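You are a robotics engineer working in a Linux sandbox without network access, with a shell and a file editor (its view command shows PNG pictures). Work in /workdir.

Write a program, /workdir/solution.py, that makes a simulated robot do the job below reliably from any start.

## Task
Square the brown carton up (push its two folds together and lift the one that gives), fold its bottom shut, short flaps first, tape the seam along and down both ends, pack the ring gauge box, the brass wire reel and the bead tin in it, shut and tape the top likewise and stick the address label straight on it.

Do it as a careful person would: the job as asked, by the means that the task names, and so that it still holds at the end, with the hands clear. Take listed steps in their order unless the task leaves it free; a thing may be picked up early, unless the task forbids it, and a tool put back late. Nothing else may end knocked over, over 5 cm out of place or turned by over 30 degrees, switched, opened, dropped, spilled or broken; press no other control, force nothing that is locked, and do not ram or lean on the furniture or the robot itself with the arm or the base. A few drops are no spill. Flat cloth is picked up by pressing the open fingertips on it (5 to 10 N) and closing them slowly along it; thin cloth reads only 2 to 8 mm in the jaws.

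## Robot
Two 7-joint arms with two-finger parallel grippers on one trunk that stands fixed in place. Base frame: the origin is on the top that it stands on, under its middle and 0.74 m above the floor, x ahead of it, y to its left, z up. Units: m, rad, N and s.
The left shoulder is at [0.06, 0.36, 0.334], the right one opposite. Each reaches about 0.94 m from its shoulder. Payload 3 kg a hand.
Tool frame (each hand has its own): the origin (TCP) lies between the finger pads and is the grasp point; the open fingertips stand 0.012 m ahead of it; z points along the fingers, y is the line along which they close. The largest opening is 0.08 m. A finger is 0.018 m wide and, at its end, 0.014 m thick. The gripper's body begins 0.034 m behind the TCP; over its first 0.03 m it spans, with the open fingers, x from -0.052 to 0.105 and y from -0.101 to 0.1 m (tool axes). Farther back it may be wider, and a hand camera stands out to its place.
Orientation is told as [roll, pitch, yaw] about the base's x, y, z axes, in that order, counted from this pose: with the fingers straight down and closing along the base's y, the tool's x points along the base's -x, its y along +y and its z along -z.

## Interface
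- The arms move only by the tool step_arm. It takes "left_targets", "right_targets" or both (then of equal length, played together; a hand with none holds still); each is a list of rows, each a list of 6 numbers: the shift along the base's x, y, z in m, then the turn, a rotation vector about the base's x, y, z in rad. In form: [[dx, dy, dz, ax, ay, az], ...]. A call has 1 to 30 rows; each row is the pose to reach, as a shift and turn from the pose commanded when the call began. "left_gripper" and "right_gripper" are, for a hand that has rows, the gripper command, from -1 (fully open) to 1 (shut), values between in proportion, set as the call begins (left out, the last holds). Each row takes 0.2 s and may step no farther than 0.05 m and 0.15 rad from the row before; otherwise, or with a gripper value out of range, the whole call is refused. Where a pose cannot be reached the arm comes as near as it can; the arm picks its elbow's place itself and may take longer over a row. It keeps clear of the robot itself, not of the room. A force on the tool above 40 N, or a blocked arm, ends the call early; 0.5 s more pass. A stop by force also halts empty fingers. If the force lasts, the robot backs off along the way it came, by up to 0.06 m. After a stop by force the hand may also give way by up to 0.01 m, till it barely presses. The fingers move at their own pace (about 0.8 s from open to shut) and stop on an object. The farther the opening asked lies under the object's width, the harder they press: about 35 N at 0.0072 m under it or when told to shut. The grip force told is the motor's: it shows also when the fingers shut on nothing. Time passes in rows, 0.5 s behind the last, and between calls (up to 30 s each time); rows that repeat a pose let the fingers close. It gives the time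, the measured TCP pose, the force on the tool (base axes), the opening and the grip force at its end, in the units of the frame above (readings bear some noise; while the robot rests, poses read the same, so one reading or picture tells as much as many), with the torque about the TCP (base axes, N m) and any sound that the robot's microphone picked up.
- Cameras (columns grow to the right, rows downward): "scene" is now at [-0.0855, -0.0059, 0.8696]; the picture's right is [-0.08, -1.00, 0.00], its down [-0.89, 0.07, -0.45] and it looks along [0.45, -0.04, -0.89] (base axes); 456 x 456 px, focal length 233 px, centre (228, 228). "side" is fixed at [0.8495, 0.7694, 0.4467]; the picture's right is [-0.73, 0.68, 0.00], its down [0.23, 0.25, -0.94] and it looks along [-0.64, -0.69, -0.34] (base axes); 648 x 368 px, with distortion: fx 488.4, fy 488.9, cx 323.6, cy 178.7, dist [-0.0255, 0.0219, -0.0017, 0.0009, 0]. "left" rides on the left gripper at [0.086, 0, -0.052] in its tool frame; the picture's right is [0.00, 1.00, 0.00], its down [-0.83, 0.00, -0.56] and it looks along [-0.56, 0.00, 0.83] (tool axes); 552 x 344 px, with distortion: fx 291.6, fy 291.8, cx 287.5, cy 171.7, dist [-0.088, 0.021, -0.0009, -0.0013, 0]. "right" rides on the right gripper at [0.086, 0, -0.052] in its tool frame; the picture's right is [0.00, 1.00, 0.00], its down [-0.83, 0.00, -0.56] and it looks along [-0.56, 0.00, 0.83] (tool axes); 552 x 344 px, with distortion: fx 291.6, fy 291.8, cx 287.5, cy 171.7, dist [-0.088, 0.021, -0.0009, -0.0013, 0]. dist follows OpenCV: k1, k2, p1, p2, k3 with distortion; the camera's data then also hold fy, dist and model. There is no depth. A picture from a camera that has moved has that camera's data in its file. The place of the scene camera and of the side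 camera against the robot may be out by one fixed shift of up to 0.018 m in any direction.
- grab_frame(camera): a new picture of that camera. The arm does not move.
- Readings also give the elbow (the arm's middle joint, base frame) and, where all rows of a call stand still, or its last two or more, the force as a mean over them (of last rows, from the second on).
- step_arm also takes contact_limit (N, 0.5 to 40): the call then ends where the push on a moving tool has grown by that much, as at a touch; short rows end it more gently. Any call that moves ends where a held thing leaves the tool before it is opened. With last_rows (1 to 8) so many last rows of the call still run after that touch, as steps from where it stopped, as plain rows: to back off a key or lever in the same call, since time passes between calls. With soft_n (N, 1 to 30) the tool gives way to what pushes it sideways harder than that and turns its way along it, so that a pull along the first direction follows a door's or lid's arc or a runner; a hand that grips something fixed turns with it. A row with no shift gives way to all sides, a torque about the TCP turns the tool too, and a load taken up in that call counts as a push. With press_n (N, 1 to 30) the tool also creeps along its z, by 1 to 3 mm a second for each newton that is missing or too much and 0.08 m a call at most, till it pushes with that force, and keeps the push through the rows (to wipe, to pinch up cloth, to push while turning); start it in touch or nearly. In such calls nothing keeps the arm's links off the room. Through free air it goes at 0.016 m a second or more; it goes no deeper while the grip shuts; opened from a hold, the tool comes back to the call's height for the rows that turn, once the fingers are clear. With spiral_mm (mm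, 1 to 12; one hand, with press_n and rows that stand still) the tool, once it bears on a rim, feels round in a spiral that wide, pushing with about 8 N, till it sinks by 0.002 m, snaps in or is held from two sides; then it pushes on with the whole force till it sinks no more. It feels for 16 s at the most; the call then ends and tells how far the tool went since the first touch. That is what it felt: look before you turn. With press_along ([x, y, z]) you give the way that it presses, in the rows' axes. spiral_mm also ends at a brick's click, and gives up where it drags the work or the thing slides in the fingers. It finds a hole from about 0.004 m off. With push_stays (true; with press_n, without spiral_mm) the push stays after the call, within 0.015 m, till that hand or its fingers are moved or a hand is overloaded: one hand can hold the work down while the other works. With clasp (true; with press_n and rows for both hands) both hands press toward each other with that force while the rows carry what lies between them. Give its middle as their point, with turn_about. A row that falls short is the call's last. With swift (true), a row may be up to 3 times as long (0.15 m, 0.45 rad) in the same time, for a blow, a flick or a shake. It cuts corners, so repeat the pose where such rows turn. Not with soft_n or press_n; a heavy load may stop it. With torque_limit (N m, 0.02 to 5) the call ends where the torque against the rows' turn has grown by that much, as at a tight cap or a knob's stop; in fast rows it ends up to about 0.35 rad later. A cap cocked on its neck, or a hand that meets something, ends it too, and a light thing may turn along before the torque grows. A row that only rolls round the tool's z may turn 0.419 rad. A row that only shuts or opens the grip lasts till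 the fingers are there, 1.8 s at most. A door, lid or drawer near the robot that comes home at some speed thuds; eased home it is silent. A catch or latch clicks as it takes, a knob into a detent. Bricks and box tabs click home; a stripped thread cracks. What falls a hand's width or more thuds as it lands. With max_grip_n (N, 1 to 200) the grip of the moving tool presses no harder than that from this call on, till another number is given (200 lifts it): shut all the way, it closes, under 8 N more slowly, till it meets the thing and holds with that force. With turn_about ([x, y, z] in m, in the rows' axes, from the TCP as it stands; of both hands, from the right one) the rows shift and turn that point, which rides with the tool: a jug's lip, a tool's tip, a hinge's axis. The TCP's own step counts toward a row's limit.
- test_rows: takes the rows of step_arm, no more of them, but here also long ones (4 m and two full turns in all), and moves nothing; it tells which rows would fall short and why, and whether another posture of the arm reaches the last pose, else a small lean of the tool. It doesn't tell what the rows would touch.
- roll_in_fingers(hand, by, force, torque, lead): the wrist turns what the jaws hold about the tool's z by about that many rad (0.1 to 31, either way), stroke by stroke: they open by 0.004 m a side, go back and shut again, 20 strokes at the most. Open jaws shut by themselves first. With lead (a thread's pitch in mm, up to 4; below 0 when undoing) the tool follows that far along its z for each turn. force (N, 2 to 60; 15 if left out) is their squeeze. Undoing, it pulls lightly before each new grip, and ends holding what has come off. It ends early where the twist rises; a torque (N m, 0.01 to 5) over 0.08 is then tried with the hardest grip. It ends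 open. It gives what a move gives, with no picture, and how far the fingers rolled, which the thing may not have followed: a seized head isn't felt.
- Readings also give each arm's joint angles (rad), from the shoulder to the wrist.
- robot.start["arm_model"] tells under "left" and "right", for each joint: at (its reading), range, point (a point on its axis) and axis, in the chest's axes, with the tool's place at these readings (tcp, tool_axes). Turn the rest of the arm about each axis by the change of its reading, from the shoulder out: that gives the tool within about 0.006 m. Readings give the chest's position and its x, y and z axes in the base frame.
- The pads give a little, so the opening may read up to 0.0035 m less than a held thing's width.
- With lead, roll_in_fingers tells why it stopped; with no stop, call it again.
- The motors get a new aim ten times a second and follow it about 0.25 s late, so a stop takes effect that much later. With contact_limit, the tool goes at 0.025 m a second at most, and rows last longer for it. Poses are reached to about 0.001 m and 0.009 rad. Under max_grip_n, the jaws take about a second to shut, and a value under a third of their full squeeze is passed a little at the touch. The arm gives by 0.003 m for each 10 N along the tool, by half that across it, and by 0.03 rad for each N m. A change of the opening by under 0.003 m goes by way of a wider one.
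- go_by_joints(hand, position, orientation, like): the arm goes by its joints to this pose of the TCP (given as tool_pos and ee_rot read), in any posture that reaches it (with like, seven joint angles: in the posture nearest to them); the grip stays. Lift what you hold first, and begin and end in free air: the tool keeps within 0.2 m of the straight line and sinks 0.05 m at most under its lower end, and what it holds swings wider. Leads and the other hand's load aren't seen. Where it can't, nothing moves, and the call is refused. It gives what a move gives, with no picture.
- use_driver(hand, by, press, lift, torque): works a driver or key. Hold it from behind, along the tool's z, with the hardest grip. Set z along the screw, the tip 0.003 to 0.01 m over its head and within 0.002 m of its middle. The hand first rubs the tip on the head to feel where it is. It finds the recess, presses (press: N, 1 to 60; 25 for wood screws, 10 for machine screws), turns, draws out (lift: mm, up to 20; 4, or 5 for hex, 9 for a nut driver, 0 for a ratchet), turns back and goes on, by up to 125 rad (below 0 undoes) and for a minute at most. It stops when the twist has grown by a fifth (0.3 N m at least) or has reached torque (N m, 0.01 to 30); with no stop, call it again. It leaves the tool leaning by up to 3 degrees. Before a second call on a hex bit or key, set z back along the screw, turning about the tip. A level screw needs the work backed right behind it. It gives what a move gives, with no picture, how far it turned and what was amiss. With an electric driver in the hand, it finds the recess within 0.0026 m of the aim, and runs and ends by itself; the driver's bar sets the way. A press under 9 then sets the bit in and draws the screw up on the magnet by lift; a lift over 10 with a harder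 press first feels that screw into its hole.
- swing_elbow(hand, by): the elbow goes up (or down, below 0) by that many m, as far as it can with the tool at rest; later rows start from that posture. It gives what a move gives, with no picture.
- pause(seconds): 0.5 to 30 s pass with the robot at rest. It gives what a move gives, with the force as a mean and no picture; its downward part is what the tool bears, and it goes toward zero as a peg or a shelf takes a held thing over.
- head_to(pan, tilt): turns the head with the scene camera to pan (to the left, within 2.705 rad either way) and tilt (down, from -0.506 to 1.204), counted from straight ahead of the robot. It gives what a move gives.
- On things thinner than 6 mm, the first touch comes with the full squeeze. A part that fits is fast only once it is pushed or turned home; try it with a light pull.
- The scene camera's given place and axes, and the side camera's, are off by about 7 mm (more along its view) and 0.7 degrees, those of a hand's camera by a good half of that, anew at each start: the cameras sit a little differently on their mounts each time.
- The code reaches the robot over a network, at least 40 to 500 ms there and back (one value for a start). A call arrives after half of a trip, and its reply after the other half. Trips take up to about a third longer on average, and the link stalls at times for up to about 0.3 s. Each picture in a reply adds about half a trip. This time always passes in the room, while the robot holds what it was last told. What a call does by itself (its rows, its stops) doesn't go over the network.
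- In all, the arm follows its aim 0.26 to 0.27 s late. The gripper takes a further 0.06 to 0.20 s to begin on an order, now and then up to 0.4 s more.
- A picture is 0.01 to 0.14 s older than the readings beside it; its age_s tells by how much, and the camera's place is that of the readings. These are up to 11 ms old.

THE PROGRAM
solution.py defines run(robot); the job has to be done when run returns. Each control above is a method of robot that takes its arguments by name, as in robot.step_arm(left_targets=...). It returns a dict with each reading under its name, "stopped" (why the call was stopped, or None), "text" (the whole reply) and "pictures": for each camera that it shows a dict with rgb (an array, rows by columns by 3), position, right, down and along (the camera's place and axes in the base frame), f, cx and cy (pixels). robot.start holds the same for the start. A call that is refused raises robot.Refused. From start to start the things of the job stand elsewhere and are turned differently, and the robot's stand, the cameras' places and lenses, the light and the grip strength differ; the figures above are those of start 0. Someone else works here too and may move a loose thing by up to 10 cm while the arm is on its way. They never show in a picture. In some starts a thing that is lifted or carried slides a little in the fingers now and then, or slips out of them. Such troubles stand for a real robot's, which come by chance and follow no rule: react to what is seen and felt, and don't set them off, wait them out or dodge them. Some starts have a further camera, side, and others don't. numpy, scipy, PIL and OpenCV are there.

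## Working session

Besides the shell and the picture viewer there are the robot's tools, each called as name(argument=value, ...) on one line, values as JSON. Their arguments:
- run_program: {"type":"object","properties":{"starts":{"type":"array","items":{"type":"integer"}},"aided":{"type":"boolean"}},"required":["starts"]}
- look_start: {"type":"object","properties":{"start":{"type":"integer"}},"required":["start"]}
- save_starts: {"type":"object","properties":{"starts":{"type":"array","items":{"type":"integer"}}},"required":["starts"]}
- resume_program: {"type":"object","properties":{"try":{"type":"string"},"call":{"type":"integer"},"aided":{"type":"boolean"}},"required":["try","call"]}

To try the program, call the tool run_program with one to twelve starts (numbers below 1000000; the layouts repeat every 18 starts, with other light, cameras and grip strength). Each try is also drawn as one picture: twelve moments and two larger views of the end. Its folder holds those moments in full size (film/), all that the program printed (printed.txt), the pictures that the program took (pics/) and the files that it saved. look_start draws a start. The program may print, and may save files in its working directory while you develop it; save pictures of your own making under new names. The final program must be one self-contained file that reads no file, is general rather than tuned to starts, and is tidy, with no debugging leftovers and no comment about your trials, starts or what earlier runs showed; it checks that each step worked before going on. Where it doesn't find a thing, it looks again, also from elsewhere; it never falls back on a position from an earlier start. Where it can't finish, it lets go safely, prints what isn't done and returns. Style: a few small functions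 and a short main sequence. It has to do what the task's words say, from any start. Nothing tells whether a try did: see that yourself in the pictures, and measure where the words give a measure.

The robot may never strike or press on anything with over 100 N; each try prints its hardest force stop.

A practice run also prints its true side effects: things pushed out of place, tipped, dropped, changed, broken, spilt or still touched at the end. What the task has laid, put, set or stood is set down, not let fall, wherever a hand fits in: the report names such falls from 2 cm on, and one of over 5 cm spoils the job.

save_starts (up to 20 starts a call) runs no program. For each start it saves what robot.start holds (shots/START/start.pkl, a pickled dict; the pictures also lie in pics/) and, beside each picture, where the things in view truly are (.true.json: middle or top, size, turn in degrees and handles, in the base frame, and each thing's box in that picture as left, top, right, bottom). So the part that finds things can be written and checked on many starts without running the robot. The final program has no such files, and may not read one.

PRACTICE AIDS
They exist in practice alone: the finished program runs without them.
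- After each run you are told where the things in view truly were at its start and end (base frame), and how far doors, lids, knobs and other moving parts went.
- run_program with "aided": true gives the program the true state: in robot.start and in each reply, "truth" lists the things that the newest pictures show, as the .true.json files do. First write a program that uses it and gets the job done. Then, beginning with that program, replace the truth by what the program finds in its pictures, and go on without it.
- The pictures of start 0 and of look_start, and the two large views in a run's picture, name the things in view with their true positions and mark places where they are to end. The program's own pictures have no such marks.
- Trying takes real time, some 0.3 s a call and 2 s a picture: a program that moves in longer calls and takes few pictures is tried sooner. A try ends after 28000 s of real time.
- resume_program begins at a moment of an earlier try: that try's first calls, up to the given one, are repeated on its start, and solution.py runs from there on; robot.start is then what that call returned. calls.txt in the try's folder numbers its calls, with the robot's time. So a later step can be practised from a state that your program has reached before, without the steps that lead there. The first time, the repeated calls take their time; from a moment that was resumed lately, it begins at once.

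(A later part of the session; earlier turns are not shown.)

View /tmp/m.png

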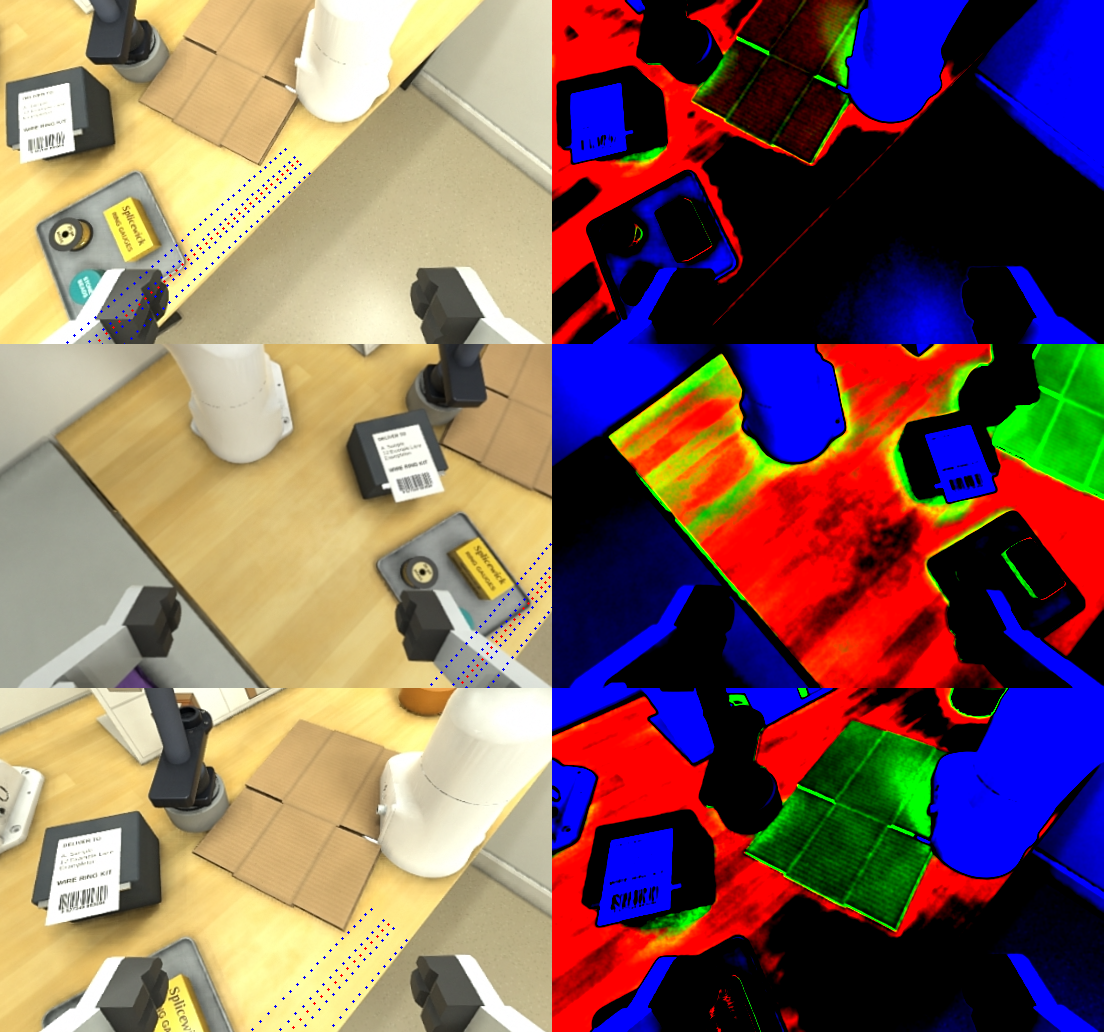

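```bash
cd /workdir; cat src/10_core.py src/20_sight.py
```

```text
"""Squares a flat carton up, shuts and tapes its bottom, packs it, shuts and tapes its top and labels it.

Poses are 4 x 4 matrices in the base frame; lengths are in m and angles in degrees.
"""
from collections import namedtuple
from contextlib import suppress
from itertools import product

import cv2
import numpy as np
from scipy.spatial.transform import Rotation

LONG, WIDE, WALL, FLAP, CARD, TAPE = 0.21, 0.15, 0.101, 0.075, 0.004, 0.048
FLAP_TIP = WALL / 2 + FLAP
UPSIDE_DOWN, UPRIGHT = FLAP + WALL + 0.001, CARD + WALL
SPLAY = -76
X, Y, Z = np.eye(3)
DOWN = np.diag([-1.0, 1.0, -1.0, 1.0])
SIDE = {'left': 1, 'right': -1}
SHOULDER = {'left': np.array([0.06, 0.36, 0.334]), 'right': np.array([0.06, -0.36, 0.334])}
ITEMS = {'ring gauge box': (0.085, 0.045, 0.03), 'brass wire reel': (0.05, 0.05, 0.026), 'bead tin': (0.047, 0.047, 0.028)}
OPEN = 0.08

# The stages of the carton. Lying on a long wall: how far its walls are opened.
# Standing: the height of its upper creases, and how far its front, back and short flaps are folded in.
Lying = namedtuple('Lying', 'shear taped', defaults=[False])
Standing = namedtuple('Standing', 'rim front back short taped', defaults=[False])
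FLAT, SQUARE = Lying(2), Lying(88)


class Trouble(Exception):
    """A step did not work."""


class OutOfReach(Trouble):
    """An arm fell short of its aim."""


def require(condition, message, kind=Trouble):
    if not condition:
        raise kind(message)


# ---------------------------------------------------------------- geometry

def sin(angle):
    return np.sin(np.radians(angle))


def cos(angle):
    return np.cos(np.radians(angle))


def at(x=0.0, y=0.0, z=0.0):
    pose = np.eye(4)
    pose[:3, 3] = x, y, z
    return pose


def spin(vector):
    """The turn by a rotation vector given in degrees."""
    pose = np.eye(4)
    pose[:3, :3] = Rotation.from_rotvec(np.radians(vector)).as_matrix()
    return pose


def rx(angle):
    return spin(angle * X)


def ry(angle):
    return spin(angle * Y)


def rz(angle):
    return spin(angle * Z)


def inv(pose):
    return np.linalg.inv(pose)


def place(pose):
    return pose[:3, 3]


def heading(pose):
    return np.degrees(np.arctan2(pose[1, 0], pose[0, 0]))


def apart(a, b):
    """Distance and angle between two poses."""
    turn = Rotation.from_matrix(a[:3, :3].T @ b[:3, :3]).magnitude()
    return np.linalg.norm(place(a) - place(b)), np.degrees(turn)


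def tool(x=0.0, y=0.0, z=0.0, roll=0, pitch=0, yaw=0):
    """Fingers down, twisted by yaw, then leaned with the wrist toward +x (pitch) and toward -y (roll)."""
    return at(x, y, z) @ rx(roll) @ ry(pitch) @ rz(yaw) @ DOWN


def raised(pose, height):
    return at(z=height) @ pose


def backed(pose, distance):
    return pose @ at(z=-distance)


def bearing(hand, pose):
    x, y, _ = place(pose) - SHOULDER[hand]
    return np.degrees(np.arctan2(y, x))


def eased(hand, pose, distance, height):
    """The pose, raised and shifted toward the middle of that arm's reach, or out from between the two arms."""
    x, y, _ = place(pose)
    if x < 0.2 and -0.27 < y * SIDE[hand] < 0 < height:
        return at(min(0.26 - x, 2 * height), 0, height) @ pose
    angle = bearing(hand, pose)
    distance *= np.interp(np.linalg.norm((place(pose) - SHOULDER[hand])[:2]), [0.4, 0.5], [1, -1])
    return at(distance * cos(angle), distance * sin(angle), height) @ pose


def touching(point, normal, turn, opening=0.0):
    """The tool pose, turned as given, whose fingertips touch a plane at that point."""
    side = np.clip(-6 * turn[:3, :3].T @ normal, -1, 1)
    return at(*point) @ turn @ at(-0.009 * side[0], -(0.014 + opening / 2) * side[1], -0.012)


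def unwound(hand, pose):
    """Place, lean and twist of a tool pose; the twist is counted within the range of that hand's wrist."""
    axis = np.cross(-Z, pose[:3, 2])
    lean = axis / max(np.linalg.norm(axis), 1e-9) * np.degrees(np.arccos(np.clip(-pose[2, 2], -1, 1)))
    middle = bearing(hand, backed(pose, 0.2)) - 70 * SIDE[hand]
    twist = (heading(spin(-lean) @ pose @ DOWN) - middle + 180) % 360 - 180 + middle
    return np.r_[place(pose), lean, twist]


def wound(vector):
    return at(*vector[:3]) @ spin(vector[3:6]) @ rz(vector[6]) @ DOWN


def around(hand, start, end):
    """The waypoints after the start that lead to the end, round that arm's base where the way is long."""
    if start is None or end is None or abs(bearing(hand, end) - bearing(hand, start)) < 70:
        return [end]
    half = at(*SHOULDER[hand]) @ rz((bearing(hand, end) - bearing(hand, start)) / 2) @ at(*-SHOULDER[hand])
    middle = wound((unwound(hand, half @ start) + unwound(hand, inv(half) @ end)) / 2)
    return around(hand, start, middle) + around(hand, middle, end)


def clearance(pose, opening, obstacles):
    """How near the hand and its wrist come to boxes, each given by frame, size and rounding."""
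    fingers = [(x, side * (opening / 2 + y), z, 0) for x in (-0.009, 0.009) for side in (1, -1)
               for y, z in ((0, 0.012), (0.014, 0.012), (0.025, -0.01))]
    body = [(x, y, z, 0) for x in (-0.025, 0.025) for y in np.linspace(-0.1, 0.1, 5) for z in (-0.034, -0.067, -0.1)]
    others = [(-0.053, 0, -0.046, 0), (0.096, 0, -0.045, 0), (0.11, 0, -0.066, 0), (0, 0, -0.17, 0.055), (0, 0, -0.24, 0.06)]
    balls = np.array(fingers + body + others)
    points = np.c_[balls[:, :3], np.ones(len(balls))]
    gaps = []
    for frame, size, rounding in obstacles:
        outside = np.abs(points @ (inv(frame) @ pose).T)[:, :3] - np.divide(size, 2)
        gaps.append(np.linalg.norm(np.maximum(outside, 0), axis=1) + np.minimum(outside.max(axis=1), 0) - balls[:, 3] - rounding)
    return np.min(gaps)


def ease(hand, pose):
    """How well a pose suits the arm: its wrist should keep away from its shoulder and the head's post, and not twist far."""
    flange = place(backed(pose, 0.207))
    away = flange - SHOULDER[hand]
    level = away * [1, 1, 0] - pose[:3, 2] * (away[:2] @ pose[:2, 2])
    wrist = flange - 0.088 * level / np.linalg.norm(level)
    room = 0.3 * min(np.linalg.norm(wrist - SHOULDER[hand]), 0.27) + min(np.hypot(wrist[0] + 0.025, wrist[1]), 0.105)
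    twist = abs(unwound(hand, pose)[6] - bearing(hand, at(*flange)) + 20 * SIDE[hand])
    return room - twist / 5e4 - max(twist - 120, 0) / 1e3


# ---------------------------------------------------------------- the robot

FIXED_PARTS = [(at(), (0, 0, 0.03), 0.05), (at(-0.03, 0, 0.095), (0.19, 0.04, 0.018), 0.006), (at(-0.025, 0, 0.25), (0.05, 0, 0.5), 0.022)]
FIXED_PARTS += [(at(x, 0.36 * side, z), size, radius) for side in SIDE.values() for x, z, size, radius in
                ((0.02, 0.03, (0.08, 0, 0.06), 0.068), (0.06, 0.2, (0, 0, 0.3), 0.102), (0.06, 0.334, (0, 0.11, 0), 0.093))]
PARKED = {hand: tool(0.45, 0.517 * side, 0.33, yaw=22 * side) for hand, side in SIDE.items()}

# Joint angles from which each job keeps clear of the joints' limits and of the other arm,
# with the carton's front turned away from the robot and turned toward it.
POSTURES = {
    'park': ([-0.44, -0.38, 0.06, 2.48, 0.02, 1.05, -0.02], [-0.44, -0.38, 0.06, 2.48, 0.02, 1.05, -0.02]),
    'left fold': ([-0.1, -0.2, 0.0, 2.8, 0.1, 1.0, -0.4], [0.5, 0.0, -0.6, 2.5, 0.6, 0.7, -0.6]),
    'right fold': ([0.8, -0.1, 0.3, 2.7, 0.0, 0.6, -0.3], [0.5, 0.3, 0.2, 2.1, -0.1, 0.7, -0.7]),
    'upper flap': ([0.5, 1.0, 0.1, 1.2, 0.9, 2.1, -0.85], [0.5, 0.1, 0.7, 2.4, -1.3, 0.8, 0.5]),
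    'front flap': ([-0.4, 1.2, 1.1, 1.4, -0.4, 2.2, -2.3], [1.5, -1.1, -1.0, 2.7, -1.2, 1.0, 0.8]),
    'splaying': ([0.7, -0.4, -0.1, 2.8, 0.0, 0.9, -2.8], [2.0, -0.9, -1.4, 2.4, -1.1, 1.1, 0.7]),
    'picking': ([0.3, -0.2, 0.1, 2.4, 0.3, 1.7, 0.3], [0.3, 0.5, 0.7, 1.8, 0.5, 1.5, 0.9]),
    'short flaps': ([1.0, 0.1, 0.2, 2.3, -0.2, 0.8, 1.6], [-0.3, 1.0, 1.3, 1.7, -0.9, 1.3, -1.5]),
    'back flap': ([0.7, -0.35, 0.7, 2.6, 0.6, 0.8, -0.4], [-0.6, 0.6, 1.2, 2.1, -1.0, 0.8, 0.1]),
    'gun out': ([-1.2, 0.55, 1.1, 2.0, -0.5, 1.4, -0.3], [-2.1, 0.4, 2.0, 2.2, -0.1, 1.2, 1.0]),
    'taping': ([-1.6, 0.9, 1.8, 2.0, -0.7, 1.9, -2.5], [-1.8, 0.8, 1.6, 2.3, -2.3, -0.1, 1.6]),
    'beside the gun': ([0.1, -0.5, 1.3, 2.5, 0.6, 0.9, 0.9], [-0.6, 1.0, 1.5, 2.1, -1.1, 1.2, -1.3]),
    'gun lifted': (None, [-1.2, 1.0, 2.15, 2.6, -2.0, 1.05, 1.5]),
    'gun back': ([0, 0.3, -0.3, 1.9, 0, 1.4, -0.8], [-1.2, -0.3, 0.9, 2.2, 0.5, 1.3, 0.6]),
    'left end': ([-0.5, 1.3, 0.7, 1.6, 0.2, 2.3, -0.7], [-1.5, -0.9, 1.6, 2.6, 2.1, 1.4, -3.5]),
    'right end': ([0.5, 1.3, 0.0, 1.2, 1.1, 2.5, -0.8], [-0.6, 0.5, 1.6, 2.6, -2.0, 1.1, 1.1]),
}


class Rig:
    """The robot, moved by absolute poses; left and right name the hands that work at these ends of the carton."""

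    def __init__(self, robot):
        self.robot = robot
        self.state = robot.start
        self.correction = dict.fromkeys(SIDE, np.eye(4))
        self.left, self.right = SIDE
        self.stages = [FLAT]
        self.things = {}
        self.homes = {}
        self.last_place = None
        self.route = []
        self.held = {}
        self.taken = {}
        self.packed = set()

    def either(self, away, facing):
        """The one value or the other, as the carton's front is turned away from the robot or faces it."""
        return away if self.left == 'left' else facing

    def call(self, control, **arguments):
        self.state = getattr(self.robot, control)(**arguments)

    def pose(self, hand):
        turn = Rotation.from_euler('xyz', self.state[hand + '_ee_rot']).as_rotvec()
        return at(*self.state[hand + '_tool_pos']) @ spin(np.degrees(turn)) @ DOWN

    def force(self, hand):
        return np.array(self.state[hand + '_contact_force'])

    def opening(self, hand):
        return self.state[hand + '_opening']

    def aim(self, hand):
        """The commanded pose: the measured one without what the arm gives under its load."""
        pose, force = self.pose(hand), self.force(hand)
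        give = 0.00015 * (force + pose[:3, 2] * (force @ pose[:3, 2]))
        return at(*(place(pose) - give)) @ spin(-1.7 * np.array(self.state[hand + '_torque'])) @ at(*-place(pose)) @ pose

    def rows(self, paths, step, swing):
        """One call's rows toward the waypoints; those that it reaches are taken off the paths."""
        start = {hand: self.aim(hand) for hand in paths}
        last = {hand: unwound(hand, start[hand]) for hand in paths}
        rows = {hand: [] for hand in paths}
        count = 0
        while all(paths.values()):
            way = {hand: 0 * last[hand] if path[0] is None else unwound(hand, path[0]) - last[hand]
                   for hand, path in paths.items()}
            parts = 1 + int(max(max(np.linalg.norm(w[:3]) / step, (np.linalg.norm(w[3:6]) + abs(w[6])) / swing)
                                for w in way.values()))
            for _ in range(parts):
                ahead = {hand: wound(last[hand] + way[hand] / parts) for hand in paths}
                if count == 30 or any(apart(ahead[hand], start[hand])[1] > 160 for hand in paths):
                    return rows, last
                count += 1
                for hand in paths:
                    last[hand] = last[hand] + way[hand] / parts
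                    turn = Rotation.from_matrix(ahead[hand][:3, :3] @ start[hand][:3, :3].T).as_rotvec()
                    rows[hand].append(np.r_[place(ahead[hand]) - place(start[hand]), turn].tolist())
            for path in paths.values():
                path.pop(0)
        return rows, last

    def follow(self, paths, grip=None, step=0.04, swing=7.5, **options):
        """Moves the hands through their waypoints (None holds still for a row); False if a touch ended it."""
        longest = max(map(len, paths.values()))
        paths = {hand: [*path] + [None] * (longest - len(path)) for hand, path in paths.items()}
        if grip is not None:
            openings = grip if isinstance(grip, dict) else dict.fromkeys(paths, grip)
            options.update({hand + '_gripper': 1 - 2 * opening / OPEN for hand, opening in openings.items()})
        while all(paths.values()):
            rows, ends = self.rows(paths, step, swing)
            self.call('step_arm', **{hand + '_targets': rows[hand] for hand in rows}, **options)
            if self.state['stopped']:
                for hand in paths:
                    if 'left the tool' in self.state['stopped'] and f'{hand} hand' in self.state['stopped']:
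                        self.held.pop(hand, None)
                require('as was asked' in self.state['stopped'], 'a move was ' + self.state['stopped'])
                return False
            for hand in paths:
                distance, angle = apart(self.pose(hand), wound(ends[hand]))
                require('press_n' in options or (distance < 0.012 and angle < 5), f'the {hand} hand fell short', OutOfReach)
        return True

    def move(self, left, right, **options):
        return self.follow({self.left: left, self.right: right}, **options)

    def go(self, hand, *path, **options):
        path = [pose for start, end in zip([self.pose(hand), *path], path) for pose in around(hand, start, end)]
        return self.follow({hand: path}, **options)

    def grip(self, hand, opening, **options):
        self.go(hand, *[None] * 5, grip=opening, **options)
        return self.opening(hand)

    def press(self, hand, force):
        """Presses down, and keeps pressing until that hand is moved."""
        height = self.pose(hand)[2, 3]
        self.go(hand, *[None] * 8, press_n=force, press_along=[0, 0, -1], push_stays=True)
        require(self.pose(hand)[2, 3] > height - 0.025, f'the {hand} hand finds nothing to press on')

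    def posture(self, hand, pose, purpose):
        """Goes to a pose nearby in the arm's posture for that purpose, in stages if need be."""
        joints = self.either(*POSTURES[purpose])
        if joints is None:
            return
        angles = Rotation.from_matrix((pose @ DOWN)[:3, :3]).as_euler('xyz')
        start = np.array(self.state[hand + '_joint angles'])
        for part in (1, 0.3, 0.5, 0.75, 1):
            try:
                self.call('go_by_joints', hand=hand, position=place(pose).tolist(), orientation=angles.tolist(),
                          like=(start + part * (joints - start)).tolist())
            except self.robot.Refused:
                continue
            if part == 1:
                return
        self.go(hand, pose)

    def park(self, *hands):
        with suppress(Trouble):
            self.follow({hand: around(hand, self.pose(hand), PARKED[hand]) for hand in hands}, grip=OPEN)
        for hand in hands:
            if np.abs(np.subtract(self.state[hand + '_joint angles'], POSTURES['park'][0])).max() > 0.25:
                self.posture(hand, PARKED[hand], 'park')

    def view(self, hand):
        return View(self.robot.grab_frame(camera=hand)['pictures'][hand], self.correction[hand])


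# ---------------------------------------------------------------- sight
# A thing is found by laying a model of its edges and colours over the pictures of the hand cameras.

CAMERA = at(0.086, 0, -0.052) @ ry(-34.2) @ rz(90)

# Ranges of log(red / green), log(green / blue) and log(green), counted from the table's colour.
COLOURS = {
    'wood': ((-0.06, 0.05), (-0.06, 0.2), (-0.45, 0.3)),
    'card': ((0.015, 0.22), (-0.18, 0.2), (-1.8, -0.15)),
    'tape': ((0.12, 0.6), (0.06, 1.2), (-1.5, 0.1)),
    'red': ((0.5, 3), (-0.7, -0.1), (-3, 0)),
    'teal': ((-3, -0.3), (-0.65, -0.3), (-1.5, 0.5)),
    'yellow': ((-0.1, 0.15), (0.15, 2), (-0.6, 0.5)),
    'cream': ((-0.16, 0), (-0.32, 0.05), (-0.6, 0.4)),
    'white': ((-0.25, -0.05), (-0.6, -0.3), (-0.1, 1)),
    'grey': ((-0.28, -0.08), (-0.6, -0.3), (-0.75, -0.1)),
    'dark': ((-0.4, -0.03), (-0.8, -0.25), (-4, -0.55)),
}


def viewpoint(target, distance, roll=0, pitch=0, yaw=0):
    """The tool pose whose camera looks at the target from that far, leaned and twisted as in tool()."""
    return tool(*target, roll, pitch, yaw) @ at(z=-distance) @ rz(90) @ inv(CAMERA)


class View:
    """An undistorted picture, with its camera's pose, its colours and its edges."""

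    def __init__(self, picture, correction):
        self.pose = np.eye(4)
        self.pose[:3] = np.column_stack([picture[key] for key in ('right', 'down', 'along', 'position')])
        self.pose = self.pose @ correction
        self.lens = np.array([[picture['f'], 0, picture['cx']], [0, picture.get('fy', picture['f']), picture['cy']], [0, 0, 1]])
        rgb = cv2.undistort(picture['rgb'], self.lens, np.array(picture.get('dist', [0.0] * 5)))
        rgb = cv2.GaussianBlur(rgb.astype(np.float32), (0, 0), 0.8)
        tone = np.log(rgb + 6) @ np.float32([[1, 0, 0], [-1, 1, 1], [0, -1, 0]])
        warm = tone[(cv2.inRange(tone, (0, 0.33, 0), (0.3, 0.85, 9)) > 0) & (rgb[..., 0] < 245)]
        require(len(warm) > 500, 'the table is not in the picture')
        wooden = warm @ [-1, 1, 0.5]
        table = np.median(warm[wooden > np.percentile(wooden, 60)], axis=0)
        self.tone = tone - table
        mixed = rgb @ np.float32([[2, 0, 0], [-2, 2, 1], [0, -2, 0]]) / np.exp(table[2])
        slope = cv2.Sobel(mixed, -1, 1, 0) + 1j * cv2.Sobel(mixed, -1, 0, 1)
        size = np.sqrt((np.abs(slope) ** 2).sum(axis=2)) + 1e-6
        twice = (slope ** 2).sum(axis=2) / size / (1.4 * cv2.GaussianBlur(size, (0, 0), 2.5) + 0.2)
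        self.maps = {('edges', 0): np.dstack([twice.real, twice.imag]).astype(np.float32)}

    def map(self, name, blur):
        if (name, 0) not in self.maps:
            low, high = np.float32(COLOURS[name]).T
            inside = np.minimum(self.tone - low, high - self.tone) / np.float32([0.04, 0.08, 0.2])
            self.maps[name, 0] = np.clip(0.5 + inside, 0, 1).prod(axis=2)
        if (name, blur) not in self.maps:
            self.maps[name, blur] = cv2.GaussianBlur(self.maps[name, 0], (0, 0), blur)
        return self.maps[name, blur]

    def pixels(self, poses, points):
        seen = np.float32(self.lens @ inv(self.pose)[:3] @ poses) @ np.float32(np.c_[points, np.ones(len(points))].T)
        depth = np.maximum(seen[:, 2], 0.01)
        return seen[:, 0] / depth, seen[:, 1] / depth

    def tones(self, pose, points):
        return cv2.remap(self.tone, *self.pixels(pose[None], np.array(points)), cv2.INTER_LINEAR)[0]

    def match(self, poses, part, blur):
        """For each pose, how much of a model's part the picture shows, from 0 to 1."""
        name, _, points = part
        u, v = self.pixels(poses, points[:, :3])
        found = cv2.remap(self.map(name, blur), u, v, cv2.INTER_LINEAR)
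        if name == 'edges':
            du, dv = np.subtract(self.pixels(poses, points[:, :3] + 0.003 * points[:, 3:]), (u, v))
            found = (found[..., 0] * (dv * dv - du * du) - found[..., 1] * 2 * du * dv) / (du * du + dv * dv + 1e-9)
        return found.mean(axis=1)


def rectangle(length, width, frame=np.eye(4)):
    return [place(frame @ at(x * length / 2, y * width / 2)) for x, y in ((1, 1), (-1, 1), (-1, -1), (1, -1), (1, 1))]


def circle(radius, frame=np.eye(4)):
    return [place(frame @ rz(angle) @ at(radius)) for angle in range(0, 361, 15)]


def edges(*lines, spacing=0.012, weight=1.5):
    """The part of a model that is made of edges along these polylines."""
    points = []
    for start, end in (pair for line in lines for pair in zip(np.array(line), np.array(line)[1:])):
        length = np.linalg.norm(end - start)
        count = max(1, round(length / spacing))
        points += [np.r_[start + (end - start) * (k + 0.5) / count, (end - start) / length] for k in range(count)]
    return 'edges', weight, np.array(points)


def patch(colour, *outlines, sizes=(0.3, 0.6, 0.85), weight=1.0):
    """The part of a model that has this colour: its outlines, shrunk or grown to these sizes."""
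    rings = [np.mean(line[1:], axis=0) * (1 - size) + size * np.array(line) for line in outlines for size in sizes]
    around = sum(np.linalg.norm(np.diff(ring, axis=0), axis=1).sum() for ring in rings)
    return colour, weight, edges(*rings, spacing=around / 80)[2]


def fit(views, model, guess, reach, tries=20000):
    """The pose within reach (x, y, z, turn, shear) of the guess that suits the views best, and how well (up to 1)."""
    def poses(steps):
        x, y, z, turn, shear = steps.T
        none = 0 * x
        moves = [[cos(turn + shear), -sin(turn), none, x], [sin(turn + shear), cos(turn), none, y],
                 [none, none, none + 1, z], [none, none, none, none + 1]]
        return guess @ middle @ np.moveaxis(moves, 2, 0) @ inv(middle)

    points = np.vstack([part[2][:, :3] for part in model])
    middle, radius = at(*points.mean(axis=0)), np.hypot(*points.std(axis=0)[:2])
    pixel = np.linalg.norm(place(guess @ middle) - place(views[0].pose)) / views[0].lens[0, 0]
    stride = pixel * np.array([1, 1, 1, 57 / radius, 57 / radius])
    random, reach = np.random.default_rng(0), np.array(reach)
    steps = random.uniform(-1, 1, (tries, 5)) * reach
    for blur, kept in zip(np.geomspace(min(9, radius / pixel / 4), 0.7, 11), (200, 150, 100, 70, 50, 30, 20, 10, 5, 3, 1)):
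        trial = poses(steps)
        scores = sum(part[1] * view.match(trial, part, round(blur, 1)) for part in model for view in views)
        best = steps[np.argsort(-scores)[:kept]]
        noise = random.normal(size=(800, 5)) * random.uniform(0.1, 1, (800, 1)) * stride * blur ** 1.3
        steps = np.clip(np.r_[best, best[random.integers(kept, size=800)] + noise], -reach, reach)
    return poses(best)[0], scores.max() / len(views) / sum(max(part[1], 0) for part in model)
```

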